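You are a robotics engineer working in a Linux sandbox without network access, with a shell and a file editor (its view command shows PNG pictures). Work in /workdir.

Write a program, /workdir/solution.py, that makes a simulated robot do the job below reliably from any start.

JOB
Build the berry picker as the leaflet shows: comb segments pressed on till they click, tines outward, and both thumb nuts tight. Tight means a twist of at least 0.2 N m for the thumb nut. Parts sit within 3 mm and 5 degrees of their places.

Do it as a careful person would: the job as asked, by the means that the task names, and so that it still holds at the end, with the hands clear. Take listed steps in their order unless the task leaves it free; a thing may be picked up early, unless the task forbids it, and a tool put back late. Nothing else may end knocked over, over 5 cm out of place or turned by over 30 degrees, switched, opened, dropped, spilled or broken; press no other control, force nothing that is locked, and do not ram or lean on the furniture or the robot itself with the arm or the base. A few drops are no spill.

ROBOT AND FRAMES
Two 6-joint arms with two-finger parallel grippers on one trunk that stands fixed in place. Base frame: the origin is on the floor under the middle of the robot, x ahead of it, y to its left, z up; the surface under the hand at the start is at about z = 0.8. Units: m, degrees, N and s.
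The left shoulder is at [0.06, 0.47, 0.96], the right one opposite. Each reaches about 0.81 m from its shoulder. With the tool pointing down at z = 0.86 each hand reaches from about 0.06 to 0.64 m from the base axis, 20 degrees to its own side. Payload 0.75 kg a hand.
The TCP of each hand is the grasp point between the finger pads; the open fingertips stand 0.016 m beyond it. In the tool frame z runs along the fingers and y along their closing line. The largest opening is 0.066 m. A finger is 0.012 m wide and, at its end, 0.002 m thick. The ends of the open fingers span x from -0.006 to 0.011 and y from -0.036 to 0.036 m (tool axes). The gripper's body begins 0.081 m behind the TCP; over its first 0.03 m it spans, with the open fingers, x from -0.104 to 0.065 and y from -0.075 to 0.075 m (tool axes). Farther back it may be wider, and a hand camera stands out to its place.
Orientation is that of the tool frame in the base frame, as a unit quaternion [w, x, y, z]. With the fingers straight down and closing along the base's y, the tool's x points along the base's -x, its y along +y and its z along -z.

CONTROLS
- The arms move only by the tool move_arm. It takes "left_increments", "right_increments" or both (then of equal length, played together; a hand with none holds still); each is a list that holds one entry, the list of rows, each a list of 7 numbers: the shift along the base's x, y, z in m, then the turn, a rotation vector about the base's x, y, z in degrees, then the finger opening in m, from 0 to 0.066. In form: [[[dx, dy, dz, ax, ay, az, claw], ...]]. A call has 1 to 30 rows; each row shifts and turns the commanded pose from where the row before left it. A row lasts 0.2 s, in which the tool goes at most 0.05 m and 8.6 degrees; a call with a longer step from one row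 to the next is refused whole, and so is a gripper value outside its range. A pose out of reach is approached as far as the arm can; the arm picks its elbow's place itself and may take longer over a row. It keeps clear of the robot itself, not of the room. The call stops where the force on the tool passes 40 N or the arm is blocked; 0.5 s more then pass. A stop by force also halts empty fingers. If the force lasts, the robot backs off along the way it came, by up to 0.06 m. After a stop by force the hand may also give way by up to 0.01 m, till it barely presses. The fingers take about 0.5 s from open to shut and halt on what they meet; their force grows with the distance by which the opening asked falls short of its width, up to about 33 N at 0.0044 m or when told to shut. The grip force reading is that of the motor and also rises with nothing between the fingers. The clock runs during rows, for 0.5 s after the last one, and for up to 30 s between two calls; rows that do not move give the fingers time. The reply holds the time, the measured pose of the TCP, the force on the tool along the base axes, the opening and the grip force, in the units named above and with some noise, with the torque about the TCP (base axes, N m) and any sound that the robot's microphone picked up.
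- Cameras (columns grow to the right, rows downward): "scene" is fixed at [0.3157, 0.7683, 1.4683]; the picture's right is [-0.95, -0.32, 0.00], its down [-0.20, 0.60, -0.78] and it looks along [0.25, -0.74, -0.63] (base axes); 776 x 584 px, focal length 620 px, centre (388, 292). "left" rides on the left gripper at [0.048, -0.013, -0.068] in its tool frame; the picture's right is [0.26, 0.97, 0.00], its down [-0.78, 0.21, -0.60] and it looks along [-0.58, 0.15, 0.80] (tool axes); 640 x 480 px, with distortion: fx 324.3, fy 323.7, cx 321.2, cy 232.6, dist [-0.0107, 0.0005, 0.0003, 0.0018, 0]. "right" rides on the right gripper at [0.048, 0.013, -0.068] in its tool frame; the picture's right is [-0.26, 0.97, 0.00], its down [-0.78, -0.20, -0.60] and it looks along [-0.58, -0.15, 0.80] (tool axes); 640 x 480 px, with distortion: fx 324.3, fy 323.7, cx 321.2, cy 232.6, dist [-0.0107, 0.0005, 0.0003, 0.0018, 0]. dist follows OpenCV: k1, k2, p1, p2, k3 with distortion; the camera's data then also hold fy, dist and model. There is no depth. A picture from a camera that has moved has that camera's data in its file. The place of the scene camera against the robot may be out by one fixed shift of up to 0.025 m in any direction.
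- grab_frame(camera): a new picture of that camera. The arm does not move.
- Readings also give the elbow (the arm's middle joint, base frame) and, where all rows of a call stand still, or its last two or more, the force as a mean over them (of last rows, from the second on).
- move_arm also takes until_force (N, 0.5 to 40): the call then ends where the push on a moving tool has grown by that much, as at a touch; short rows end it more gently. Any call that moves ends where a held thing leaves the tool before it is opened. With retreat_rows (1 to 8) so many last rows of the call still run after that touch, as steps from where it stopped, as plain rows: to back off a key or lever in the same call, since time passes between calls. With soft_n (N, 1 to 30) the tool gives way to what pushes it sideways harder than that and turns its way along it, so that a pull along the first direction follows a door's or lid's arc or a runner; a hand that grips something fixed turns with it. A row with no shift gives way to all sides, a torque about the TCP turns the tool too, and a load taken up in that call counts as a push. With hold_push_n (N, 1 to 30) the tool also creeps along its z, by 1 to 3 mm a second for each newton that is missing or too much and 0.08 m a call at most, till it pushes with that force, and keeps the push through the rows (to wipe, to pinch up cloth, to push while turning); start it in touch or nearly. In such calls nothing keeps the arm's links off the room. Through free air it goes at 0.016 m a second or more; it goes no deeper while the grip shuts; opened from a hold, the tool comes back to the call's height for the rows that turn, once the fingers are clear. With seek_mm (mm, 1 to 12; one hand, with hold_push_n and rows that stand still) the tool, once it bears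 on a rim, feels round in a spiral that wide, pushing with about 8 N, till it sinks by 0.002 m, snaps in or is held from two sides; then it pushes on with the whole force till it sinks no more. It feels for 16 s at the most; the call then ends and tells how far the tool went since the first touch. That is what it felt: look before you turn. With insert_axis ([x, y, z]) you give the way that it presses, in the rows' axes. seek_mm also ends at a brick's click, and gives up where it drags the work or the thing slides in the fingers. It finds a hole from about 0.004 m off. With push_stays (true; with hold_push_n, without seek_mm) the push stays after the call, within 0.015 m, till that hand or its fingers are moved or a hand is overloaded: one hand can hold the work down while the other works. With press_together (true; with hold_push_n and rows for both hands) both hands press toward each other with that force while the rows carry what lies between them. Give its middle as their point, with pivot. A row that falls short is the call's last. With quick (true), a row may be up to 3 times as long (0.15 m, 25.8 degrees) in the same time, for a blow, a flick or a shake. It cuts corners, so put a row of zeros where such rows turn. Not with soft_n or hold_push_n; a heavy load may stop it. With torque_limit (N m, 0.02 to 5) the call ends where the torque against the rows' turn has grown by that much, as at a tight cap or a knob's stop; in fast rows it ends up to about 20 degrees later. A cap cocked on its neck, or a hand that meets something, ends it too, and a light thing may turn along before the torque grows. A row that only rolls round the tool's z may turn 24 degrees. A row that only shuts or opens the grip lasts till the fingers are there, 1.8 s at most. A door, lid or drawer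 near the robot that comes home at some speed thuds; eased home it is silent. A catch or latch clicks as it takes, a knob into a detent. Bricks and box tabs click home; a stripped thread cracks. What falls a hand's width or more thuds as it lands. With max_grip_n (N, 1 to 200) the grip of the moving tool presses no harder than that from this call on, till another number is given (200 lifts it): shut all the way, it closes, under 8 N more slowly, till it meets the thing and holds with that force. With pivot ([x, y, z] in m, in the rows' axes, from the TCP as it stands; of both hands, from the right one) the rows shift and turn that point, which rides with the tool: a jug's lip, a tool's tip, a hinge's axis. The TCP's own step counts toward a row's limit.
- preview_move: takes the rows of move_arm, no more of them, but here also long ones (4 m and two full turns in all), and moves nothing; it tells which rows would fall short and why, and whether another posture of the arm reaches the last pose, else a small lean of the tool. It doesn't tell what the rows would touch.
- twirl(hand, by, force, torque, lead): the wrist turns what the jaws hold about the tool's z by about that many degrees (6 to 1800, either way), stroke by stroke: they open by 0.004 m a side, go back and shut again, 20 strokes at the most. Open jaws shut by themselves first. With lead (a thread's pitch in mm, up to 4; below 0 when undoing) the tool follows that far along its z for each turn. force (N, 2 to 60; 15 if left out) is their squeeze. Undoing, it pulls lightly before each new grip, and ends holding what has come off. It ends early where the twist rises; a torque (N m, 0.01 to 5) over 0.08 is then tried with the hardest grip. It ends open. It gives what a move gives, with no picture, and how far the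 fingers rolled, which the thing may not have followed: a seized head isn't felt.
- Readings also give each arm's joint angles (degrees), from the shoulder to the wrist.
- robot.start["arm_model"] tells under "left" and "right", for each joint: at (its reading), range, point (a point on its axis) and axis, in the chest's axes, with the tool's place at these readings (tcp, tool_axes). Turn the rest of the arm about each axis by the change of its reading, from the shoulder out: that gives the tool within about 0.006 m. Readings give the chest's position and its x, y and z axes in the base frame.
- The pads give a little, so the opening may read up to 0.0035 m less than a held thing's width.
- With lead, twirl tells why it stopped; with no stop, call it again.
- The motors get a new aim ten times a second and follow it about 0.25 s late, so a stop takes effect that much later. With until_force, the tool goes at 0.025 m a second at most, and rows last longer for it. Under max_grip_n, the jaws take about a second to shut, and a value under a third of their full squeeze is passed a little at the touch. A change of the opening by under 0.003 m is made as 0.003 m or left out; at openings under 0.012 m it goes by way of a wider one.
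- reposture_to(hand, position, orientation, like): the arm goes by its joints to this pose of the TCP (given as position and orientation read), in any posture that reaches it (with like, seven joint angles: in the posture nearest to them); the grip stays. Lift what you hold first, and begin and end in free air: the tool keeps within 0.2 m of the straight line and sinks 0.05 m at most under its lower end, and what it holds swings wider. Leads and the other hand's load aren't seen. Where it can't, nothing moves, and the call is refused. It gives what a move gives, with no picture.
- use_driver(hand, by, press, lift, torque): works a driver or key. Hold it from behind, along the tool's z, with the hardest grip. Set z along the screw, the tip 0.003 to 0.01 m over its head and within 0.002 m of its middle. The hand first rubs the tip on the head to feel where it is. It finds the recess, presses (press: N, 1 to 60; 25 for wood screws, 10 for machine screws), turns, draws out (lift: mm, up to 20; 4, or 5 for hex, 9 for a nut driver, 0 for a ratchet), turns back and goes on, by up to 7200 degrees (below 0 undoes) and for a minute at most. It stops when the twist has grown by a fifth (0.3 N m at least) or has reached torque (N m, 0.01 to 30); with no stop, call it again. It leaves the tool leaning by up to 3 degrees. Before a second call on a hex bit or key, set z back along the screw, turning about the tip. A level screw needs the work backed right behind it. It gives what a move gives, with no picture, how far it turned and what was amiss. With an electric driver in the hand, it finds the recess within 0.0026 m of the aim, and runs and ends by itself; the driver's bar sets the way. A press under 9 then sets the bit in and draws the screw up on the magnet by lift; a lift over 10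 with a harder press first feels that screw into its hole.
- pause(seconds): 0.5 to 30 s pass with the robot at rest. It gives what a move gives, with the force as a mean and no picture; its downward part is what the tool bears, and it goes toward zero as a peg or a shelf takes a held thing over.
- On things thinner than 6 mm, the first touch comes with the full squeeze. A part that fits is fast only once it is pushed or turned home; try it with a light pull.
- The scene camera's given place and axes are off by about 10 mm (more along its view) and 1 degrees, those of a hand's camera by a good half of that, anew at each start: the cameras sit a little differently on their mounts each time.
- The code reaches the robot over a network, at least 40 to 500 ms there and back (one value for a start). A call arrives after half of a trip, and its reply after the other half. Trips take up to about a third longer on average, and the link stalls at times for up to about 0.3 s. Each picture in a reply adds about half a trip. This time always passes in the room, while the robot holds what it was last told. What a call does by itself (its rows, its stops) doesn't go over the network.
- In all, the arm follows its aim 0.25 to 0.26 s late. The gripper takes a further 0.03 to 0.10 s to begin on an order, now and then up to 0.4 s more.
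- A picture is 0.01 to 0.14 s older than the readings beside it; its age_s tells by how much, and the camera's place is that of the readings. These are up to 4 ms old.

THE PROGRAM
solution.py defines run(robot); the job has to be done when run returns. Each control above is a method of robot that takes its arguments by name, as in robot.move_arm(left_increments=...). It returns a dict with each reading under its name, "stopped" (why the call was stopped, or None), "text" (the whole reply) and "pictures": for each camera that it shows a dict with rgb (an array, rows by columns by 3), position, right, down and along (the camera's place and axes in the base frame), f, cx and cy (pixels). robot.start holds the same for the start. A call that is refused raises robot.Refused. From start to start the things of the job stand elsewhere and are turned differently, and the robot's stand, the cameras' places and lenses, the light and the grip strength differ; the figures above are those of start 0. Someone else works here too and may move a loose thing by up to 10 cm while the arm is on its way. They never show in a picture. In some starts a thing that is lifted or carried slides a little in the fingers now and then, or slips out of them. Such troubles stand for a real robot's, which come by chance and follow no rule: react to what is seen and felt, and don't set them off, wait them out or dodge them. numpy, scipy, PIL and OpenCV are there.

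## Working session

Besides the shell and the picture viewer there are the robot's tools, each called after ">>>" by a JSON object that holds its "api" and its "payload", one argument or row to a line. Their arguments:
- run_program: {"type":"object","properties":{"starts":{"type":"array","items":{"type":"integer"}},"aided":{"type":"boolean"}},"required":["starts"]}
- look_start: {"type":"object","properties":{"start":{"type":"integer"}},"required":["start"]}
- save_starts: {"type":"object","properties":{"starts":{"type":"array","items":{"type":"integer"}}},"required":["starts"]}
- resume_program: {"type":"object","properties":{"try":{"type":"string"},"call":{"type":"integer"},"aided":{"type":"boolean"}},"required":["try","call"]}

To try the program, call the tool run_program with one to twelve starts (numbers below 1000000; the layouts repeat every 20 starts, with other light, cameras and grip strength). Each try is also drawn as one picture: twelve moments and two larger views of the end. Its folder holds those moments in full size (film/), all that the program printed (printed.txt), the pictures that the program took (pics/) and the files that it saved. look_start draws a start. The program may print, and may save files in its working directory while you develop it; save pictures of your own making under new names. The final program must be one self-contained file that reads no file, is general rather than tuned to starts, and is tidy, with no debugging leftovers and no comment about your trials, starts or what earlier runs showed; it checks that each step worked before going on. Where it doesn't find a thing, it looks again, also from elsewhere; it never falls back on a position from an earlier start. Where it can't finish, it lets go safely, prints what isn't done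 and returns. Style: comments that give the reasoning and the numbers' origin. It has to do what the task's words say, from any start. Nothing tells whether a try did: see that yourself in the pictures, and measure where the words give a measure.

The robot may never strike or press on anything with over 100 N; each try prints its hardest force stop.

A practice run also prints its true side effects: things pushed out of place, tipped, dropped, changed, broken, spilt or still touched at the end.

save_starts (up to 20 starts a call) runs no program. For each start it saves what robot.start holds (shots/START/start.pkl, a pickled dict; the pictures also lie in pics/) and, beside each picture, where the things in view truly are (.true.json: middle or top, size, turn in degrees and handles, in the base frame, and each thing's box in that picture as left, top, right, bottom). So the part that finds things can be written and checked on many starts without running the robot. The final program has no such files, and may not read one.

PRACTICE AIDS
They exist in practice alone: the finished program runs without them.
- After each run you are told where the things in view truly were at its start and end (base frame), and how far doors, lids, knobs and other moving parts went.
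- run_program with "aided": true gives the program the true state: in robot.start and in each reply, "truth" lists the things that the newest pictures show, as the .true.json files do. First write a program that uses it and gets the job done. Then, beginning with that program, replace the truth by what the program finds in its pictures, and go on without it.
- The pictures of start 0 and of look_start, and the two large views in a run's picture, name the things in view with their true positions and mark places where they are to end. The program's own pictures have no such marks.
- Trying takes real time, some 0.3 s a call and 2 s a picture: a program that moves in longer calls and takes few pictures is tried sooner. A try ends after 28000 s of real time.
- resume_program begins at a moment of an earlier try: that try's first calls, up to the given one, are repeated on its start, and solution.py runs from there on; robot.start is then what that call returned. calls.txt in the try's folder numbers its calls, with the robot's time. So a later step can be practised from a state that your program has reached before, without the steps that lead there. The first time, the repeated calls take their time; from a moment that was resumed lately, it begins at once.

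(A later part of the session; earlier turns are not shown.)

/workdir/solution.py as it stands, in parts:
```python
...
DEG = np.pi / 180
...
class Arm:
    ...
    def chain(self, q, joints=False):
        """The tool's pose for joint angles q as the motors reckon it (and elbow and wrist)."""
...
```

```bash
cd /workdir && n=$(grep -n "would meet the robot" runs/036_start108/log.txt | head -1 | cut -d: -f1); sed -n "$((n-12)),\$p" runs/036_start108/log.txt | grep -v "^  \[pic\|cand\|   no " | cut -c1-260; cat > /tmp/q.py <<'E'
exec(open('/workdir/solution.py').read())
import glob
for f in sorted(glob.glob('/workdir/runs/036_start108/ck_*.pkl'), key=lambda f:int(f.split('_')[-1][:-4]))[-4:]:
    st=pickle.load(open(f,'rb'))
    for d in st['arms']:
        a=Arm.__new__(Arm); a.__dict__.update(d)
        T,e,w=a.chain(a.q,joints=True)
        print(f[-11:], a.name, (a.q/DEG).round(), T[:3,3], 'wrist',w, 'elbow', e, 'z', T[:3,2], 'x', T[:3,0])
E
python /tmp/q.py
```

```text
STOPPED time_s: 1136.8 | right hand out of reach, approached as far as the arm can: row 10 (row 10: the arm would meet the robot's body; short by 0.013 m and 0.0 degrees) [1.1, 2.1, 3.9]
Trying again: the right arm was stopped on its way
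TRUE [('bar', -54.0, 1.0, 24.0, 90.0, 0), ('side', 80.0, 280.0, 37.0, -90.0, 0), ('side', 80.0, 220.0, 37.0, -90.0, 0), ('back', 130.0, -250.0, 37.0, -90.0, 0), ('gate', 80.0, -250.0, 32.0, -90.0, 0), ('lid', -104.0, -318.0, 25.0, -85.0, 0), ('comb', -80.0, 35
CHECKPOINT 446 trouble 21:58:12 cpu 387 t 1121.0 1137.6
TIDY
carry comb right 4.5 lean 240 [-0.23 -0.36  0.01] [ 0.01 -0.23  0.01]
STOPPED time_s: 1150.2 | right hand out of reach, approached as far as the arm can: row 1 (row 1: the arm would meet the robot's body; short by 0.003 m and 0.0 degrees) [1.4, 0.9, 4.1]
Trying again: the right arm was stopped on its way
TRUE [('bar', -54.0, 1.0, 24.0, 90.0, 0), ('side', 80.0, 280.0, 37.0, -90.0, 0), ('side', 80.0, 220.0, 37.0, -90.0, 0), ('back', 130.0, -250.0, 37.0, -90.0, 0), ('gate', 80.0, -250.0, 32.0, -90.0, 0), ('lid', -104.0, -318.0, 25.0, -85.0, 0), ('comb', -80.0, 35
CHECKPOINT 451 trouble 21:58:27 cpu 389 t 1121.0 1151.0
TIDY
carry comb right 6.9 lean 240 [-0.23 -0.36  0.01] [ 0.01 -0.23  0.01]
   fit comb 0.33 n73/125 [ 2.7 -0.1  1.   2.5  0.7  1.7]
STOPPED time_s: 1159.0 | right hand out of reach, approached as far as the arm can: row 1 (row 1: the arm would meet the robot's body; short by 0.007 m and 1.0 degrees) [-0.1, -0.2, 3.0]
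   fit comb 0.32 n78/122 [0.1 0.1 0.1 0.6 0.1 0.3]
   hover [ 0.84  1.52 -1.69 -0.48  0.54  0.05]
ANCHOR REFUSED it found no way there; nothing moved
STOPPED time_s: 1164.5 | right hand out of reach, approached as far as the arm can: row 1 (row 1: the arm would meet the robot's body; short by 0.003 m and 0.0 degrees) [2.0, 4.4, 15.3]
   at part [-1.35  0.31 -5.05 -0.43 -0.06  0.01]
Trying again: the comb is not met by the fingers as it should be
TRUE [('bar', -54.0, 1.0, 24.0, 90.0, 0), ('side', 80.0, 280.0, 37.0, -90.0, 0), ('side', 80.0, 220.0, 37.0, -90.0, 0), ('back', 130.0, -250.0, 37.0, -90.0, 0), ('gate', 80.0, -250.0, 32.0, -90.0, 0), ('lid', -104.0, -318.0, 25.0, -85.0, 0), ('comb', -80.0, 35
CHECKPOINT 462 trouble 21:58:47 cpu 392 t 1121.0 1164.5
END too many troubles
/ck_356.pkl left [ 42. -27. 104.  -0. 102.  42.] [0.22 0.33 1.12] wrist [0.22 0.33 1.32] elbow [-0.    0.52  1.26] z [ 0.01 -0.   -1.  ] x [-1.    0.   -0.01]
/ck_356.pkl right [ 47.  33.  79.  15.  59. 126.] [ 0.38 -0.05  0.88] wrist [ 0.39 -0.11  1.07] elbow [ 0.2  -0.31  1.18] z [-0.05  0.27 -0.96] x [-0.07  0.96  0.28]
/ck_446.pkl left [ 41. -27. 104.   0. 102.  41.] [0.22 0.33 1.12] wrist [0.22 0.33 1.32] elbow [-0.    0.52  1.26] z [ 0. -0. -1.] x [-1. -0.  0.]
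/ck_446.pkl right [ 76. -14. 143. -21.  90.  19.] [ 0.15 -0.39  0.93] wrist [ 0.11 -0.26  1.07] elbow [ 0.06 -0.48  1.27] z [ 0.2  -0.66 -0.72] x [-0.49 -0.7   0.51]
/ck_451.pkl left [ 41. -27. 104.   0. 102.  41.] [0.22 0.33 1.12] wrist [0.22 0.33 1.32] elbow [-0.    0.52  1.26] z [ 0. -0. -1.] x [-1. -0.  0.]
/ck_451.pkl right [ 41.  -6. 139. -11.  82. 126.] [ 0.19 -0.41  0.9 ] wrist [ 0.25 -0.31  1.06] elbow [ 0.08 -0.45  1.27] z [-0.29 -0.51 -0.81] x [-0.25  0.86 -0.45]
/ck_462.pkl left [ 41. -27. 104.   0. 102.  41.] [0.22 0.33 1.12] wrist [0.22 0.33 1.32] elbow [-0.    0.52  1.26] z [ 0. -0. -1.] x [-1. -0.  0.]
/ck_462.pkl right [ 41.   6. 139. -11.  73. 129.] [ 0.19 -0.41  0.85] wrist [ 0.26 -0.3   1.  ] elbow [ 0.13 -0.41  1.25] z [-0.33 -0.54 -0.77] x [-0.26  0.84 -0.48]
```

```bash
cd /workdir && cat src/a_geom.py src/b_shape.py | head -270; cat w/ed.py; cat w/names.py
```

```text
import functools
import itertools

import cv2
import numpy as np
from scipy.optimize import linprog
from scipy.spatial import ConvexHull
from scipy.spatial.transform import Rotation

# ---------------------------------------------------------------------------
# Poses are 4 x 4 matrices; lengths in m and angles in rad unless a name or
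# a factor (MM, DEG) says otherwise.
# ---------------------------------------------------------------------------
MM = 1e-3
DEG = np.pi / 180
X, Y, Z = np.eye(3)


def rot(vector):
    return cv2.Rodrigues(np.asarray(vector, float))[0]


def rotvec(matrix):
    return Rotation.from_matrix(matrix[:3, :3]).as_rotvec()


def pose(at=(0, 0, 0), turn=None):
    T = np.eye(4)
    T[:3, 3] = at
    if turn is not None:
        T[:3, :3] = turn
    return T


def flat(x, y, z, yaw=0.0):
    return pose((x, y, z), rot(Z * yaw))


def inv(T):
    return pose(-T[:3, :3].T @ T[:3, 3], T[:3, :3].T)


def apply(T, points):
    return np.asarray(points) @ T[:3, :3].T + T[:3, 3]


def shifted(T, by):
    moved = T.copy()
    moved[..., :3, 3] += by
    return moved


def nudge(T, step):
    """T shifted by step[:3] and turned by step[3:], both in its own axes."""
    return T @ pose(step[:3], rot(step[3:]))


def between(A, B):
    """The step with which nudge takes A to B."""
    D = inv(A) @ B
    return np.r_[D[:3, 3], rotvec(D)]


def adjoint(T):
    """Turns a small step in T's own axes into the same step in T's parent frame."""
    A = np.zeros((6, 6))
    A[:3, :3] = A[3:, 3:] = T[:3, :3]
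    A[:3, 3:] = np.cross(T[:3, 3], T[:3, :3].T).T
    return A


def yaw_of(T):
    return np.arctan2(T[1, 0] - T[0, 1], T[0, 0] + T[1, 1])


def tilt_of(T):
    return np.arccos(np.clip(T[2, 2], -1, 1))


def wrap(angle):
    return (angle + np.pi) % (2 * np.pi) - np.pi


def unit(v):
    return v / np.maximum(np.linalg.norm(v, axis=-1, keepdims=True), 1e-12)


def spread(shift_mm, turn_deg):
    """Covariance of a pose from the standard deviations of its six numbers."""
    return np.diag(np.r_[np.ones(3) * shift_mm * MM, np.ones(3) * turn_deg * DEG] ** 2)


def lying_doubt(T, shift_mm, turn_deg):
    """Covariance of the pose T of a thing that may have slid and turned on a level top.
    Unless it stands upright, its height and its tilt are in doubt as well."""
    height, tilt = (0.2, 0.2) if tilt_of(T) < 1.5 * DEG else (min(shift_mm, 1.0), min(turn_deg, 2.0))
    A = adjoint(pose(turn=T[:3, :3].T))
    return A @ spread((shift_mm, shift_mm, height), (tilt, tilt, turn_deg)) @ A.T


# ---------------------------------------------------------------------------
# Models of the parts: points along their edges, and convex solids that hide
# edges from a camera and that the hand has to keep clear of.
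# ---------------------------------------------------------------------------
WOOD, RED, YELLOW, BLACK, METAL, HOLE, BOARD, TINE = range(8)
# How much an edge counts in a fit. Bright metal mirrors its ground, which shifts its outline.
TRUST = np.array([1, 1, 1, 1, 0.7, 1, 1, 0.06])


class Shape:
    """Built in mm, kept in m."""

    def __init__(self):
        self.rows, self.solids, self.corners = [], [], []

    def edge(self, a, b, n1, n2, stuff, pitch=3.0, radius=0.0, count=None):
        """An edge between faces with normals n1 and n2, or (radius) a round bar's flank."""
        a, b = np.array(a, float), np.array(b, float)
        count = count or max(2, int(round(np.linalg.norm(b - a) / pitch)))
        for s in (np.arange(count) + 0.7) / (count + 0.4):
            self.rows.append([*(a + s * (b - a)) * MM, *unit(b - a), *n1, *n2, radius * MM, stuff])

    def ring(self, centre, axis, radius, stuff, count=12):
        """A rim: of a cylinder's end that faces along axis, or of a hole."""
        u = unit(np.cross(axis, X if abs(axis[0]) < 0.9 else Y))
        for angle in (np.arange(count) + 0.5) * 2 * np.pi / count:
            out = rot(np.array(axis) * angle) @ u
            self.rows.append([*(centre + radius * out) * MM, *np.cross(axis, out), *axis,
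                              *(axis if stuff == HOLE else out), 0, stuff])
            if stuff == HOLE:
                self.rows[-1][9:12] = out

    def solid(self, outline, axis, low, high):
        """A convex prism; outline runs anticlockwise round the axis (0, 1 or 2)."""
        u, v, w = np.roll(np.eye(3), -axis - 1, axis=0)
        ring = np.array(outline, float) @ [u, v]
        normals = unit(np.cross(np.roll(ring, -1, axis=0) - ring, w))
        self.solids.append((np.vstack([normals, w, -w]),
                            np.r_[(normals * ring).sum(1), high, -low] * MM))
        self.corners.append(np.vstack([ring + low * w, ring + high * w]) * MM)

    def prism(self, outline, axis, low, high, stuff, pieces=None, pitch=3.0):
        """A prism with its edges; pieces splits an outline that is not convex."""
        u, v, w = np.roll(np.eye(3), -axis - 1, axis=0)
        ring = np.array(outline, float) @ [u, v]
        normals = unit(np.cross(np.roll(ring, -1, axis=0) - ring, w))
        for i, (a, b) in enumerate(zip(ring, np.roll(ring, -1, axis=0))):
            self.edge(a + low * w, b + low * w, normals[i], -w, stuff, pitch)
            self.edge(a + high * w, b + high * w, normals[i], w, stuff, pitch)
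            if np.cross(normals[i - 1], normals[i]) @ w > 0:
                self.edge(a + low * w, a + high * w, normals[i - 1], normals[i], stuff, pitch)
        for piece in pieces or [outline]:
            self.solid(piece, axis, low, high)

    def box(self, xs, ys, zs, stuff, pitch=3.0):
        outline = [(xs[0], ys[0]), (xs[1], ys[0]), (xs[1], ys[1]), (xs[0], ys[1])]
        self.prism(outline, 2, *zs, stuff, pitch=pitch)

    def bar(self, centre, axis, low, high, radius, stuff, pitch=3.0, cone=0.0):
        """A round bar along an axis; its last stretch of length cone tapers."""
        u, v, w = np.roll(np.eye(3), -axis - 1, axis=0)
        c = centre[0] * u + centre[1] * v
        for side in (-1, 1):
            self.edge(c + low * w, c + (high - cone) * w, w, w, stuff, pitch, side * radius)
        angles = np.arange(8) * np.pi / 4
        self.solid(np.c_[np.cos(angles), np.sin(angles)] * radius + centre, axis, low, high)

    def lump(self, corners, stuff, pitch=3.0):
        """The convex body round some corners."""
        corners = np.array(corners, float)
        hull = ConvexHull(corners)
        normals = hull.equations[:, :3]
        for i, k in itertools.product(range(len(normals)), range(3)):
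            j = hull.neighbors[i, k]
            if i < j and normals[i] @ normals[j] < 0.95:
                self.edge(*corners[np.delete(hull.simplices[i], k)], normals[i], normals[j], stuff, pitch)
        self.solids.append((normals, -hull.equations[:, 3] * MM))
        self.corners.append(corners * MM)

    def add(self, other, T):
        rows = np.array(other.rows)
        turned = (rows[:, :12].reshape(-1, 4, 3) @ T[:3, :3].T).reshape(-1, 12)
        turned[:, :3] += T[:3, 3]
        self.rows += np.c_[turned, rows[:, 12:]].tolist()
        self.solids += [(n @ T[:3, :3].T, b + n @ T[:3, :3].T @ T[:3, 3]) for n, b in other.solids]
        self.corners += [apply(T, c) for c in other.corners]

    def done(self):
        rows = np.array(self.rows)
        self.points, self.tangents = rows[:, 0:3], rows[:, 3:6]
        self.n1, self.n2, self.radius = rows[:, 6:9], rows[:, 9:12], rows[:, 12]
        self.stuff = rows[:, 13].astype(int)
        # All solids get the same number of faces, so that they are tested in one go.
        most = max(len(b) for _, b in self.solids)
        self.faces = np.array([np.resize(n, (most, 3)) for n, _ in self.solids])
        self.offsets = np.array([np.resize(b, most) for _, b in self.solids])
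        self.hull = np.vstack(self.corners)
        self.probes = np.vstack([self.hull, (self.points + np.cross(self.tangents, (0.6, 0.64, 0.48))
                                             * self.radius[:, None])[::2]])
        self.low, self.high = self.hull.min(0), self.hull.max(0)
        self.middle, self.span = (self.low + self.high) / 2, np.linalg.norm(self.high - self.low) / 2
        return self

    def outline(self, eye):
        """Edge points as seen from eye: place, way out of the part, and whether
        the point is on the outline (else on a crease) and faces the eye at all."""
        view = unit(eye - self.points)
        across = unit(np.cross(self.tangents, view))
        points = self.points + across * self.radius[:, None]
        f1, f2 = (self.n1 * view).sum(1), (self.n2 * view).sum(1)
        is_round, is_hole = self.radius != 0, self.stuff == HOLE
        out = np.where(is_round[:, None], across * np.sign(self.radius)[:, None], self.n1 + self.n2)
        out[is_hole] = self.n2[is_hole]
        rim = is_round | is_hole | (np.minimum(f1, f2) < 0)
        seen = np.where(is_hole, f1 > 0.3, is_round | (np.maximum(f1, f2) > 0.03))
        return points, across * np.sign((across * out).sum(1))[:, None], rim, seen

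    def hides(self, points, eye, slack=0.3 * MM):
        """Which of the lines from points to eye pass through the part."""
        start = np.einsum('sfk,nk->nsf', self.faces, points) - self.offsets + slack
        end = self.faces @ eye - self.offsets + slack
        with np.errstate(divide='ignore', invalid='ignore'):
            cross = start / (start - end)
        enter = np.where(start > 0, np.where(end < 0, cross, 2.0), 0.0).max(2)
        leave = np.where((start <= 0) & (end > 0), cross, 1.0).min(2)
        return (enter < leave).any(1)

    def heights(self, T, points):
        """How high the part at pose T reaches where the points lie, seen from above."""
        normals = self.faces @ T[:3, :3].T
        slack = self.offsets + normals @ T[:3, 3] - np.einsum('sfk,nk->nsf', normals[..., :2], points[:, :2])
        upward = normals[..., 2]
        tops = np.where(upward > 0.01, slack / np.maximum(upward, 0.01), np.inf).min(2)
        return np.where((upward * tops[..., None] < slack + 1e-6).all(2), tops, -np.inf).max(1)

    def distance(self, points, far):
        """About how far the nearest of the points lies outside the part, up to far."""
        points = points[((points > self.low - far) & (points < self.high + far)).all(1)]
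        return (self.faces @ points.T - self.offsets[..., None]).max(1).min(initial=far)


def clearance(a, A, b, B, far=20 * MM):
    """About how far shape a at pose A is from shape b at pose B, up to far."""
    D = inv(A) @ B
    if np.linalg.norm(apply(D, b.middle) - a.middle) > a.span + b.span + far:
        return far
    return min(a.distance(apply(D, b.probes), far), b.distance(apply(inv(D), a.probes), far))



def overlap(a, A, b, B):
    """Whether the two shapes would have to pass through each other."""
    cores = apply(inv(A) @ B, [corners.mean(0) for corners in b.corners])
    return clearance(a, A, b, B) < -3 * MM or a.distance(cores, 1 * MM) < -1 * MM
def sub(path, old, new, n=1):
    s=open(path).read()
    assert s.count(old)>=1, (path, old)
    open(path,'w').write(s.replace(old,new) if n==0 else s.replace(old,new,n))
def span(path, a, b, new):
    s=open(path).read(); i=s.index(a); j=s.index(b,i) if b else len(s)
    open(path,'w').write(s[:i]+new+s[j:])
A,B,C,CZ,D,E,F,G,H=['/workdir/src/%s.py'%n for n in 'a_geom b_shape c_pic c_zparts d_arm e_plan f_find g_bench h_act'.split()]
I='/workdir/src/i_job.py'
import symtable,builtins,sys
src=open(sys.argv[1]).read();top=symtable.symtable(src,'s','exec')
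known={s.get_name() for s in top.get_symbols() if s.is_assigned() or s.is_imported() or s.is_namespace()}|set(dir(builtins));used=set()
def walk(t):
    for s in t.get_symbols():
        if s.is_referenced() and (s.is_global() or t is top):
            used.add(s.get_name())
            if s.get_name() not in known: print('UNDEFINED',s.get_name(),t.get_name())
        if len(sys.argv)>2 and t.get_type()=='function' and s.is_local() and not s.is_referenced() and s.get_name() not in('_','self','.0') and not any(s.get_name() in c.get_identifiers() for c in t.get_children()): print('unused',s.get_name(),t.get_name())
    for c in t.get_children(): walk(c)
walk(top)
if len(sys.argv)>2: print('unused globals',known-set(dir(builtins))-used)
```

```bash
cd /workdir && ls runs/032_start98 | grep -v "^ck_" ; ls runs/036_start101 | grep -v "^ck_"; for d in runs/032_*; do echo -n "$d: "; grep "^TRUTH" $d/log.txt | grep -o "('gate'[^)]*)" | tr '\n' ' '; echo; done; grep -h "INSPECT gate" runs/032_*/log.txt; tail -3 runs/032_start98/calls.txt; grep CHECKPOINT runs/032_start98/log.txt | tail -6
```

```text
calls.txt
film.png
log.txt
printed.txt
solution.py
calls.txt
film
film.png
log.txt
pics
pics00.pkl
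pics01.pkl
pics02.pkl
pics03.pkl
printed.txt
solution.py
runs/032_start82: ('gate', -29.0, -1.0, 19.0, 179, 0) ('gate', -30.0, -1.0, 19.0, 179, 0) ('gate', -30.0, -1.0, 19.0, 179, 0) ('gate', -29.3, -2.5, 19.0, 180, 0) ('gate', -29.2, -1.5, 19.0, 180, 0) ('gate', -29.1, -1.5, 19.0, 180, 2) 
runs/032_start83: ('gate', -29.0, -1.0, 19.0, 180, 0) ('gate', -29.0, -1.5, 19.0, -180, 0) ('gate', -29.0, -1.5, 19.0, -180, 0) ('gate', -29.0, -2.0, 19.0, 180, 0) ('gate', -30.0, -2.0, 19.0, 180, 0) ('gate', -29.0, -1.5, 19.0, -180, 0) 
runs/032_start86: ('gate', -29.0, 0.0, 19.0, 0, 0) ('gate', -29.0, 0.0, 19.0, 0, 0) ('gate', -29.0, -1.0, 19.0, 0, 0) ('gate', -29.1, -1.0, 19.0, 1, 0) ('gate', -30.1, -1.0, 19.0, 1, 0) ('gate', -29.1, -0.6, 19.0, 0, 0) 
runs/032_start88: ('gate', -29.0, 0.5, 19.0, -180, 0) ('gate', -29.0, 0.5, 19.0, -180, 0) ('gate', -29.0, 0.5, 19.0, -180, 0) ('gate', -30.0, 0.5, 19.0, -180, 1) ('gate', -29.0, 0.5, 19.0, -180, 2) ('gate', -28.1, 0.5, 19.0, -180, 3) 
runs/032_start89: ('gate', -30.0, -0.5, 19.0, -180, 0) ('gate', -31.0, 0.5, 19.0, -180, 0) ('gate', -30.0, 0.0, 19.0, 179, 0) ('gate', -30.1, 0.1, 19.0, 179, 1) ('gate', -29.0, 0.5, 19.0, 180, 1) ('gate', -30.0, 0.5, 19.0, -180, 0) 
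runs/032_start90: ('gate', -31.1, -1.4, 19.0, 0, 0) ('gate', -31.1, -1.4, 19.0, 0, 0) ('gate', -30.1, -1.4, 19.0, 0, 0) ('gate', -31.0, -1.6, 19.0, 0, 1) ('gate', -29.9, -2.6, 19.0, 0, 1) ('gate', -31.0, -1.2, 19.0, -1, 3) 
runs/032_start91: ('gate', -29.0, -1.0, 19.0, 180, 0) ('gate', -29.0, -1.0, 19.0, 180, 0) ('gate', -29.0, -1.0, 19.0, 180, 0) ('gate', -29.4, -3.4, 19.0, 180, 0) ('gate', -29.3, -2.5, 19.0, 180, 0) ('gate', -30.0, -1.6, 19.0, -180, 0) 
runs/032_start94: ('gate', -31.0, -0.1, 19.0, 0, 1) ('gate', -31.0, -1.1, 19.0, 0, 0) ('gate', -31.0, -1.1, 19.0, 0, 0) ('gate', -30.0, -1.0, 19.0, -1, 0) ('gate', -31.0, -0.5, 19.0, 0, 0) ('gate', -29.0, 0.0, 19.0, 0, 3) 
runs/032_start95: ('gate', -29.2, -1.5, 19.0, 0, 0) ('gate', -29.2, -1.5, 19.0, 0, 0) ('gate', -29.2, -1.5, 19.0, 0, 0) ('gate', -29.2, -0.5, 19.0, 1, 0) ('gate', -29.2, -1.5, 19.0, 0, 0) ('gate', -28.1, -1.0, 19.0, 0, 3) 
runs/032_start96: ('gate', -28.0, -1.4, 21.0, 180, 3) ('gate', -29.0, -1.5, 21.0, 180, 1) ('gate', -29.0, -1.5, 21.0, 180, 2) ('gate', -28.4, 1.1, 19.0, -180, 1) ('gate', -29.3, -0.6, 19.0, 180, 0) ('gate', -29.6, -0.2, 19.0, -180, 0) 
runs/032_start97: ('gate', -31.0, -0.5, 19.0, 0, 0) ('gate', -31.0, -0.5, 19.0, 0, 0) ('gate', -31.0, -0.5, 19.0, 0, 0) ('gate', -30.0, -0.5, 19.0, 0, 0) ('gate', -30.0, -1.0, 19.0, 0, 0) ('gate', -31.2, -0.9, 19.0, 0, 4) 
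runs/032_start98: ('gate', -31.0, -0.5, 19.0, -180, 0) ('gate', -31.0, -0.5, 19.0, -180, 0) ('gate', -31.0, -0.5, 19.0, -180, 0) ('gate', -31.3, -2.3, 19.0, 179, 1) ('gate', -30.2, -1.9, 19.0, 180, 1) ('gate', -31.0, -3.0, 19.0, 180, 0) 
   INSPECT gate 0.53 0.55 n149 [-2.43  1.35 -1.05  0.37  1.12 -0.04] [-2.65  1.31 -1.43  0.39  1.19 -0.07]
   INSPECT gate 0.67 0.69 n150 [-2.19  0.76 -1.06  0.01  1.21  0.03] [-2.37  0.73 -1.31 -0.08  1.27  0.1 ]
   INSPECT gate 0.67 0.67 n155 [ 0.48 -0.13 -0.16  0.15 -0.4   0.15] [ 0.54 -0.1  -0.24  0.33 -0.42  0.25]
   INSPECT gate 0.61 0.61 n148 [-1.44 -1.25 -0.44  0.11  0.36  0.09] [-1.55 -1.26 -0.64  0.14  0.38  0.08]
   INSPECT gate 0.58 0.59 n155 [-0.74  0.46  0.02 -0.23  0.81 -0.07] [-0.79  0.44  0.02 -0.37  0.9   0.  ]
   INSPECT gate 0.59 0.58 n154 [ 0.05 -1.14  0.26 -0.07 -0.17  0.19] [ 0.03 -1.13  0.34 -0.09 -0.21  0.18]
   INSPECT gate 0.68 0.69 n152 [-1.46  0.74 -0.81  0.16  0.86 -0.3 ] [-1.61  0.74 -1.    0.29  0.94 -0.37]
   INSPECT gate 0.61 0.62 n142 [-0.15 -0.57  0.95 -0.15 -0.62 -0.28] [-0.25 -0.55  1.4  -0.44 -0.81 -0.42]
   INSPECT gate 0.63 0.63 n152 [ 1.7  -1.05 -0.51 -0.13 -0.71  0.31] [ 1.82 -1.04 -0.66 -0.04 -0.78  0.38]
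   INSPECT gate 0.57 0.61 n158 [-3.94  1.15 -1.02  0.84  3.19 -0.61] [-4.2   1.2  -1.24  1.22  3.45 -0.79]
   INSPECT gate 0.65 0.66 n153 [ 0.73 -0.29  0.04  0.09 -1.31  0.1 ] [ 0.78 -0.28  0.07  0.22 -1.43  0.17]
   INSPECT gate 0.61 0.61 n154 [-0.73  0.78 -0.03 -0.12  1.03  0.16] [-0.8   0.76 -0.03 -0.29  1.14  0.26]
801 1358.4 s move_arm
802 1359.5 s move_arm
803 1363.8 s move_arm
CHECKPOINT 397 gate 14:54:41 cpu 152 t 542.1 691.0
CHECKPOINT 434 lid 14:57:30 cpu 167 t 542.1 753.7
CHECKPOINT 458 nut 14:59:23 cpu 174 t 542.1 788.1
CHECKPOINT 636 tight 15:26:58 cpu 183 t 1074.7 796.1
CHECKPOINT 661 nut 15:29:03 cpu 192 t 1079.1 1111.1
CHECKPOINT 800 tight 15:47:25 cpu 209 t 1079.1 1357.0
```

```bash
cd /workdir && cat src/c_pic.py src/f_find.py
```

```text
# ---------------------------------------------------------------------------
# Pictures, and fitting a model's edges to them.
# ---------------------------------------------------------------------------
class Picture:
    def __init__(self, data):
        self.rgb = np.asarray(data['rgb'])
        self.smooth = cv2.GaussianBlur(self.rgb.astype(np.float32), (0, 0), 0.6)
        self.f = np.array([data['f'], data.get('fy', data['f'])])
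        self.centre = np.array([data['cx'], data['cy']])
        self.dist = np.array(data.get('dist', np.zeros(5)), float)
        u, _, vt = np.linalg.svd(np.c_[data['right'], data['down'], data['along']])
        self.told = pose(data['position'], u @ vt)
        self.free = np.ones(self.rgb.shape[:2], bool)           # not covered by the fingers
        self.claimed = np.zeros(self.rgb.shape[:2], np.uint8)   # on an edge of something known

    def project(self, points):
        """Pixels of points that are given in the camera's axes."""
        xy = points[..., :2] / np.maximum(points[..., 2:], 5 * MM)
        x, y = np.moveaxis(np.clip(xy, -2, 2), -1, 0)
        k1, k2, p1, p2, k3 = self.dist
        r2 = x * x + y * y
        k = 1 + r2 * (k1 + r2 * (k2 + r2 * k3))
        return np.stack([x * k + 2 * p1 * x * y + p2 * (r2 + 2 * x * x),
                         y * k + 2 * p2 * x * y + p1 * (r2 + 2 * y * y)], -1) * self.f + self.centre

    def rays(self, pixels):
        matrix = np.array([[self.f[0], 0, self.centre[0]], [0, self.f[1], self.centre[1]], [0, 0, 1]])
        xy = cv2.undistortPoints(np.array(pixels, float).reshape(-1, 1, 2), matrix, self.dist)[:, 0]
        return np.c_[xy, np.ones(len(xy))]

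    def shows(self, pixels, border=3):
        height, width = self.free.shape
        u, v = np.moveaxis(np.round(pixels).astype(int), -1, 0)
        inside = (u >= border) & (u < width - border) & (v >= border) & (v < height - border)
        return inside & self.free[v.clip(0, height - 1), u.clip(0, width - 1)]

    def sample(self, pixels, image=None):
        pixels = pixels.astype(np.float32)
        return cv2.remap(self.smooth if image is None else image, pixels[..., 0], pixels[..., 1],
                         cv2.INTER_CUBIC, borderMode=cv2.BORDER_REPLICATE)


def hues(rgb):
    """log(R/G) and log(G/B), which a shadow leaves alone; the 12 calms the noise in the dark."""
    logs = np.log(np.maximum(rgb, 0) + 12)
    return logs[..., 0] - logs[..., 1], logs[..., 1] - logs[..., 2], logs.mean(-1)


def soft(value, low, high):
    return np.clip((value - low) / (high - low), 0, 1)


def likeness(stuff, inner, outer):
    """How well (0.1 to 1) the colours on the two sides of an outline suit the part's stuff."""
    (u1, v1, l1), (u0, v0, l0) = hues(inner), hues(outer)
    glare = soft(l1 - l0, 0.1, 0.3) * soft(inner.min(-1), 140, 190)
    dark = soft(inner.max(-1), 200, 150) * (0.5 + 0.5 * soft(l0 - l1, -0.1, 0.1))
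    grey = soft(v0 - u0 - v1 + u1, 0.06, 0.16) * soft(np.abs(u1) + np.abs(v1), 0.22, 0.14) * soft(l1, 5.55, 5.4)
    suits = np.choose(stuff, [
        soft(u1 - u0 + 0.3 * (v1 - v0), -0.02, 0.1) * soft(u1, 0.6, 0.4),    # wood
        soft(u1 - u0, 0.03, 0.25) * soft(u1, 0.15, 0.35),                    # red
        np.maximum(soft(v1 - v0, 0.03, 0.2) * soft(v1, 0.15, 0.35), glare),  # yellow, brass
        np.maximum(dark, grey),                                              # black, grey in the sun
        np.ones_like(u1),                                                    # metal mirrors anything
        soft(l0 - l1, 0.0, 0.2),                                             # hole
        soft(u0 - u1, 0.0, 0.08),                                            # green board
        np.ones_like(u1)])                                                   # tine
    return 0.1 + 0.9 * suits


def visible_edges(picture, shape, T, others=()):
    """The model's edge points that the picture can show, for the model at T in the camera's axes.
    others are (shape, pose in the camera's axes) of things that may stand in the way."""
    eye = inv(T)[:3, 3]
    points, out, rim, seen = shape.outline(eye)
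    in_camera = apply(T, points)
    pixels = picture.project(in_camera)
    keep = np.flatnonzero(seen & picture.shows(pixels) & (in_camera[:, 2] > 15 * MM))
    keep = keep[~shape.hides(points[keep], eye)]
    for other, U in others:
        back = inv(U)
        keep = keep[~other.hides(apply(back, in_camera[keep]), back[:3, 3], slack=-0.5 * MM)]
    along = picture.project(apply(T, points[keep] + shape.tangents[keep] * 0.2 * MM)) - pixels[keep]
    normal = unit(along)[:, ::-1] * (1, -1)
    outward = picture.project(apply(T, points[keep] + out[keep] * 0.2 * MM)) - pixels[keep]
    normal *= np.where((normal * outward).sum(1) < 0, -1, 1)[:, None]
    return keep, points[keep], pixels[keep], normal, rim[keep]


def edge_profiles(picture, pixels, normal, stuff, rim, reach):
    """Along each point's normal, at whole pixels from -reach to reach: how much there is an
    edge (0 to 1, only at the steepest places), and where exactly it lies."""
    steps = np.arange(-reach - 3, reach + 4)
    line = pixels[:, None] + normal[:, None] * steps[:, None]
    aside = normal[:, None, ::-1] * (1.2, -1.2)
    before, here, after = (picture.sample(line + k * aside) for k in (-1, 0, 1))
    colour = (before + here + after) / 3
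    slope = np.linalg.norm(colour[:, 2:] - colour[:, :-2], axis=2) / 2
    left, middle, right = slope[:, 1:-3], slope[:, 2:-2], slope[:, 3:-1]
    peak = (middle > left) & (middle >= right) & picture.shows(line[:, 3:-3], 2)
    where = steps[3:-3] + np.clip(0.5 * (left - right) / np.minimum(left - 2 * middle + right, -1e-6), -0.5, 0.5)
    # An edge that crosses the model's edge at an angle is not that edge.
    skew = np.linalg.norm(after - before, axis=2)[:, 3:-3] / 2.4
    contrast = middle / (2.0 + 0.03 * colour[:, 3:-3].mean(2))
    worth = peak * contrast ** 2 / (1 + contrast ** 2) * soft(skew / (middle + 1), 0.7, 0.3)
    worth *= 1 - 0.7 * picture.sample(line[:, 3:-3], picture.claimed)
    suits = likeness(stuff[:, None], colour[:, 1:-5], colour[:, 5:-1])
    return worth * np.where(rim[:, None], suits, 0.7), where


def pixel_slopes(picture, T, points, normal):
    """How far each edge point moves along its normal for a small step of T."""
    p = apply(T, points)
    n = normal * picture.f
    g = np.c_[n, -(n * p[:, :2]).sum(1) / p[:, 2]] / p[:, 2:] @ T[:3, :3]
    return np.c_[g, np.cross(points, g)]


class Fit:
    """A model's pose in the camera's axes (T), what the picture alone tells about it (info,
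    with pull, the gradient at T), and the share of the edge points in view that were met (score).
    count is the number of these points, and firm that of those which are not on tines."""

    def __init__(self, T, stuff, score=0.0, info=np.zeros((6, 6)), pull=np.zeros(6)):
        self.T, self.score, self.info, self.pull = T, score, info, pull
        self.count, self.firm = len(stuff), np.sum(stuff != TINE)


# Edges are found to about 0.4 px, but neighbours err alike; so each counts as 1.2 px.
EDGE_NOISE = 1.2


def refine(picture, shape, T, guess, covariance, others=(), widths=(3.0, 1.8, 1.1, 0.8)):
    """Draws the model from T onto the nearest edges, ever more narrowly."""
    prior = np.linalg.inv(covariance)
    for width in widths:
        keep, points, pixels, normal, rim = visible_edges(picture, shape, T, others)
        if len(keep) < 8:
            return Fit(guess, shape.stuff[keep])
        worth, where = edge_profiles(picture, pixels, normal, shape.stuff[keep], rim, int(2.5 * width) + 1)
        J = pixel_slopes(picture, T, points, normal)
        gone, step = between(guess, T), np.zeros(6)
        for _ in range(5):
            miss = where - (J @ step)[:, None]
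            share = worth * np.exp(-0.5 * (miss / width) ** 2)
            met = share.max(1)
            share *= TRUST[shape.stuff[keep], None] / (share.sum(1, keepdims=True) + 0.15)
            info = (J.T * share.sum(1)) @ J / EDGE_NOISE ** 2
            pull = J.T @ (share * miss).sum(1) / EDGE_NOISE ** 2
            change = np.linalg.solve(info + prior, pull - prior @ (gone + step))
            step += change
        T = nudge(T, step)
    score = np.average(met, weights=np.sqrt(TRUST[shape.stuff[keep]]))
    return Fit(T, shape.stuff[keep], score, info, pull - info @ change)


def fit(picture, shape, guess, covariance, others=(), tries=3):
    """The best pose near a guess. Many poses that the guess allows are scored against the edge
    profiles, the best ones are bred on, and the winners are refined."""
    keep, points, pixels, normal, rim = visible_edges(picture, shape, guess, others)
    if len(keep) < 8:
        return Fit(guess, shape.stuff[keep])
    rng = np.random.default_rng(len(keep))
    some = rng.permutation(len(keep))[:260]
    root = np.linalg.cholesky(covariance)
    J = pixel_slopes(picture, guess, points[some], normal[some]) @ root
    reach = int(np.clip(2.8 * np.percentile(np.linalg.norm(J, axis=1), 85), 5, 70))
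    worth, _ = edge_profiles(picture, pixels[some], normal[some], shape.stuff[keep[some]], rim[some], reach)
    # In these axes the guess is a unit ball, and gain tells the pixels moved for a unit step.
    _, gain, axes = np.linalg.svd(J / np.sqrt(len(some)), full_matrices=False)
    J, root = J @ axes.T, root @ axes.T
    offsets = np.arange(-reach, reach + 1)
    rows = np.arange(len(some))
    crowd = rng.normal(size=(2500, 6)) * np.where(gain > 2, 1.2, 0.3)
    for width in (4.0, 3.0, 2.2, 1.6, 1.2):
        bell = np.exp(-0.5 * (np.arange(-10, 11) / width) ** 2)
        padded = np.pad(worth, ((0, 0), (10, 10)))
        near = np.max([padded[:, i:i + len(offsets)] * b for i, b in enumerate(bell) if b > 0.05], axis=0)
        near[:, [0, -1]] = 0
        cells = np.clip(np.rint(crowd @ J.T).astype(int) + reach, 0, 2 * reach)
        scores = near[rows, cells].mean(1) - 0.004 * (crowd ** 2).sum(1)
        best = distinct(crowd[np.argsort(-scores)[:300]], gain, 1.5 * width, 10)
        jitter = rng.normal(size=(len(best), 90, 6)) * np.minimum(0.5 * width / gain, 0.5)
        jitter[:, 0] = 0
        crowd = (best[:, None] + jitter).reshape(-1, 6)
    fits = [refine(picture, shape, nudge(guess, root @ c), guess, covariance, others)
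            for c in distinct(best, gain, 3.0, tries)]
    for f in fits:      # a pose must not gain by hiding the edges that don't suit it
        f.score *= min(f.count / len(keep), 1)
    return max(fits, key=lambda f: f.score - 0.004 * surprise(between(guess, f.T), covariance))


def distinct(crowd, gain, pixels, most):
    """The first few of the crowd that lie that many pixels from each other."""
    kept = []
    while len(crowd) and len(kept) < most:
        kept.append(crowd[0])
        crowd = crowd[np.linalg.norm((crowd - crowd[0]) * gain, axis=1) > pixels]
    return np.array(kept)


def surprise(step, covariance):
    return step @ np.linalg.solve(covariance, step)


# ---------------------------------------------------------------------------
# Searching: pictures are laid onto level planes, where the top edges of an
# upright part look the same from everywhere and can be matched by a stencil.
# ---------------------------------------------------------------------------
CELL = 2 * MM
HEADINGS = np.arange(16) * np.pi / 8


@functools.lru_cache(None)
def stencil(shape):
    """A shape's edges from straight above: points, the headings out of the shape, and their stuff."""
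    eye = Z * 100.0
    points, out, _, seen = shape.outline(eye)
    keep = seen & (np.abs(shape.tangents[:, 2]) < 0.3) & (shape.stuff != HOLE) & ~shape.hides(points, eye)
    if WOOD in shape.stuff:
        keep &= shape.stuff != METAL    # the floor's pegs are too fine for the cells
    keep = np.flatnonzero(keep)[::max(keep.sum() // 60, 1)]
    return points[keep], np.arctan2(out[keep, 1], out[keep, 0]), shape.stuff[keep]


class Overhead:
    """Several pictures of a square or oblong of the work frame."""

    def __init__(self, pictures, middle, half):
        axes = [np.arange(m - h, m + h, CELL) for m, h in zip(middle, half)]
        self.grid = np.stack(np.meshgrid(*axes, indexing='ij'), -1)
        self.pictures, self.known = pictures, {}

    def edges(self, level, stuff):
        """For each heading and cell, how much the pictures show an edge of that stuff there."""
        if (level, stuff) not in self.known:
            points = np.dstack([self.grid, np.full(self.grid.shape[:2], level)])
            total = np.zeros((len(HEADINGS), *points.shape[:2]), np.float32)
            weights = np.full(points.shape[:2], 0.02, np.float32)
            for picture in self.pictures:
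                local = apply(inv(picture.camera), points)
                pixels = picture.project(local)
                steep = (picture.camera[2, 3] - level) / np.linalg.norm(local, axis=2)
                weight = np.float32(steep ** 3 * (picture.shows(pixels, 6) & (local[..., 2] > 0.03) & (steep > 0.45)))
                column, row, columns, rows = cv2.boundingRect(np.uint8(weight > 0))
                if min(rows, columns) > 2:
                    box = np.s_[row:row + rows, column:column + columns]
                    total[:, box[0], box[1]] += weight[box] * edges_by_heading(picture.sample(pixels[box]), stuff)
                    weights += weight
            self.known[level, stuff] = np.uint8(255 * total / weights)
        return self.known[level, stuff]

    def shown_in(self, colour, points):
        """The largest share of the points that any one picture shows in a colour."""
        most = 0
        for picture in self.pictures:
            pixels = picture.project(apply(inv(picture.camera), points))
            u, v, _ = hues(picture.sample(pixels[None])[0])
            suits = {BOARD: (u < -0.03) & (v - u > 0.14), RED: u > 0.3, YELLOW: v - u > 0.2}[colour]
            most = max(most, np.mean(picture.shows(pixels) & suits))
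        return most

    def may_be_slot(self, T):
        """Along a rack's slot the board is hidden on both sides."""
        return all(self.shown_in(BOARD, apply(T, np.linspace((-35, y, 6), (35, y, 6), 15) * MM)) < 0.3 for y in (-13, 13))

    def has_its_colour(self, kind, T):
        """The edges of the board and the table might pass for those of a plain plate."""
        shape = SHAPES[kind]
        return kind not in SLOTS or self.shown_in(shape.stuff[0], apply(T, (shape.probes[::9] + shape.middle) / 2)) > 0.5

    def search(self, shape, height, most, symmetry=1):
        """The likeliest poses of a shape that stands at a height, the best first, with their scores."""
        points, headings, stuff = stencil(shape)
        levels = np.round((points[:, 2] + height) / (3 * MM)) * 3 * MM
        rim = int(np.linalg.norm(points[:, :2], axis=1).max() / CELL) + 1
        maps = {key: np.pad(self.edges(*key), ((0, 0), (rim, rim), (rim, rim))) for key in set(zip(levels, stuff))}
        # Each of the outline's four sides has to be there, or any long edge would pass for a part.
        sides = np.where(stuff == TINE, 4, np.rint(headings / (np.pi / 2)) % 4)
        sides = [np.flatnonzero(sides == side) for side in np.unique(sides)]
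        rows, columns = self.grid.shape[:2]
        best, best_yaw = np.zeros((2, rows, columns), np.float32)
        for yaw in np.arange(0, 360 / symmetry, 3) * DEG:
            cells = np.rint((points @ rot(Z * yaw).T)[:, :2] / CELL).astype(int) + rim
            bins = np.rint((headings + yaw) / HEADINGS[1]).astype(int) % len(HEADINGS)
            score = np.ones((rows, columns), np.float32)
            for side in sides:
                total = np.zeros((rows, columns), np.uint16)
                for i in side:
                    total += maps[levels[i], stuff[i]][bins[i], cells[i, 0]:, cells[i, 1]:][:rows, :columns]
                score *= total * np.float32(0.9 / 255 / len(side)) + np.float32(0.1)
            best_yaw[score > best] = yaw
            best = np.maximum(best, score)
        best, found = best ** (1 / len(sides)), []
        for _ in range(most):
            cell = np.unravel_index(best.argmax(), best.shape)
            found.append((best[cell], flat(*self.grid[cell], height, best_yaw[cell])))
            cv2.circle(best, (int(cell[1]), int(cell[0])), int(11 * MM / CELL), 0, -1)
        return found


def edges_by_heading(colour, stuff):
    u, v, light = hues(colour)
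    if stuff == BLACK:      # a comb's head is about as bright as the board, but grey instead of green
        green = (v - u) / 2
        board = np.clip(np.percentile(green, 75), 0.09, 0.2)
        filled = soft(np.abs(green + 0.125 - board), 0.06, 0.025) * soft(light, 5.5, 5.3) * soft(np.abs(u), 0.25, 0.15)
    elif stuff == RED:      # a wall's top often borders on its own flank
        filled = soft(u, 0.35, 0.55)
    along_x, along_y = (cv2.Sobel(colour, cv2.CV_32F, *order) / 8 for order in ((0, 1), (1, 0)))
    xx, yy, xy = (along_x ** 2).sum(2), (along_y ** 2).sum(2), (along_x * along_y).sum(2)
    heading = 0.5 * np.arctan2(2 * xy, xx - yy)
    contrast = (xx + yy) / (4.0 + 0.06 * colour.mean(2)) ** 2
    rows, columns = np.indices(heading.shape, np.float32)

    def beside(image):
        return (cv2.remap(image, columns + step * np.sin(heading), rows + step * np.cos(heading),
                          cv2.INTER_LINEAR, borderMode=cv2.BORDER_REPLICATE) for step in (-1.5, 1.5))
    agree = np.cos(heading - np.float32(HEADINGS)[:, None, None])
    if stuff in (BLACK, RED):
        behind, ahead = beside(np.float32(filled))
        suits = np.where(agree > 0, behind * (1 - 0.4 * ahead), ahead * (1 - 0.4 * behind))
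        contrast *= 4
    else:
        behind, ahead = beside(colour)
        suits = np.where(agree > 0, likeness(stuff, behind, ahead), likeness(stuff, ahead, behind))
    return contrast / (1 + contrast) * suits * soft(np.abs(agree), 0.86, 0.97)


def resting(shape, T, parts):
    """The pose in which a shape settles from T: on the table, on the parts, or across their edges."""
    T = flat(*T[:2, 3], 0, yaw_of(T))
    points = np.vstack([np.linspace(corners, np.roll(corners, 2, 0), 12).reshape(-1, 3) for corners in shape.corners]
                       + [shape.probes])
    ground = np.full(len(points), SHAPES['board'].low[2])
    for part in parts:
        if np.linalg.norm(apply(part.T, part.shape.middle) - apply(T, shape.middle)) < part.shape.span + shape.span:
            ground = np.maximum(ground, part.shape.heights(part.T, apply(T, points)))
    # Its middle sinks as low as it can, by a shift and two tilts, with no point underground.
    lift = np.c_[np.ones(len(points)), points[:, 1], -points[:, 0]]
    z, *tilt = linprog((1, 0, 0), -lift, points[:, 2] - ground, bounds=(-0.5, 0.5)).x
    return nudge(T, np.r_[0, 0, z, tilt, 0])
```

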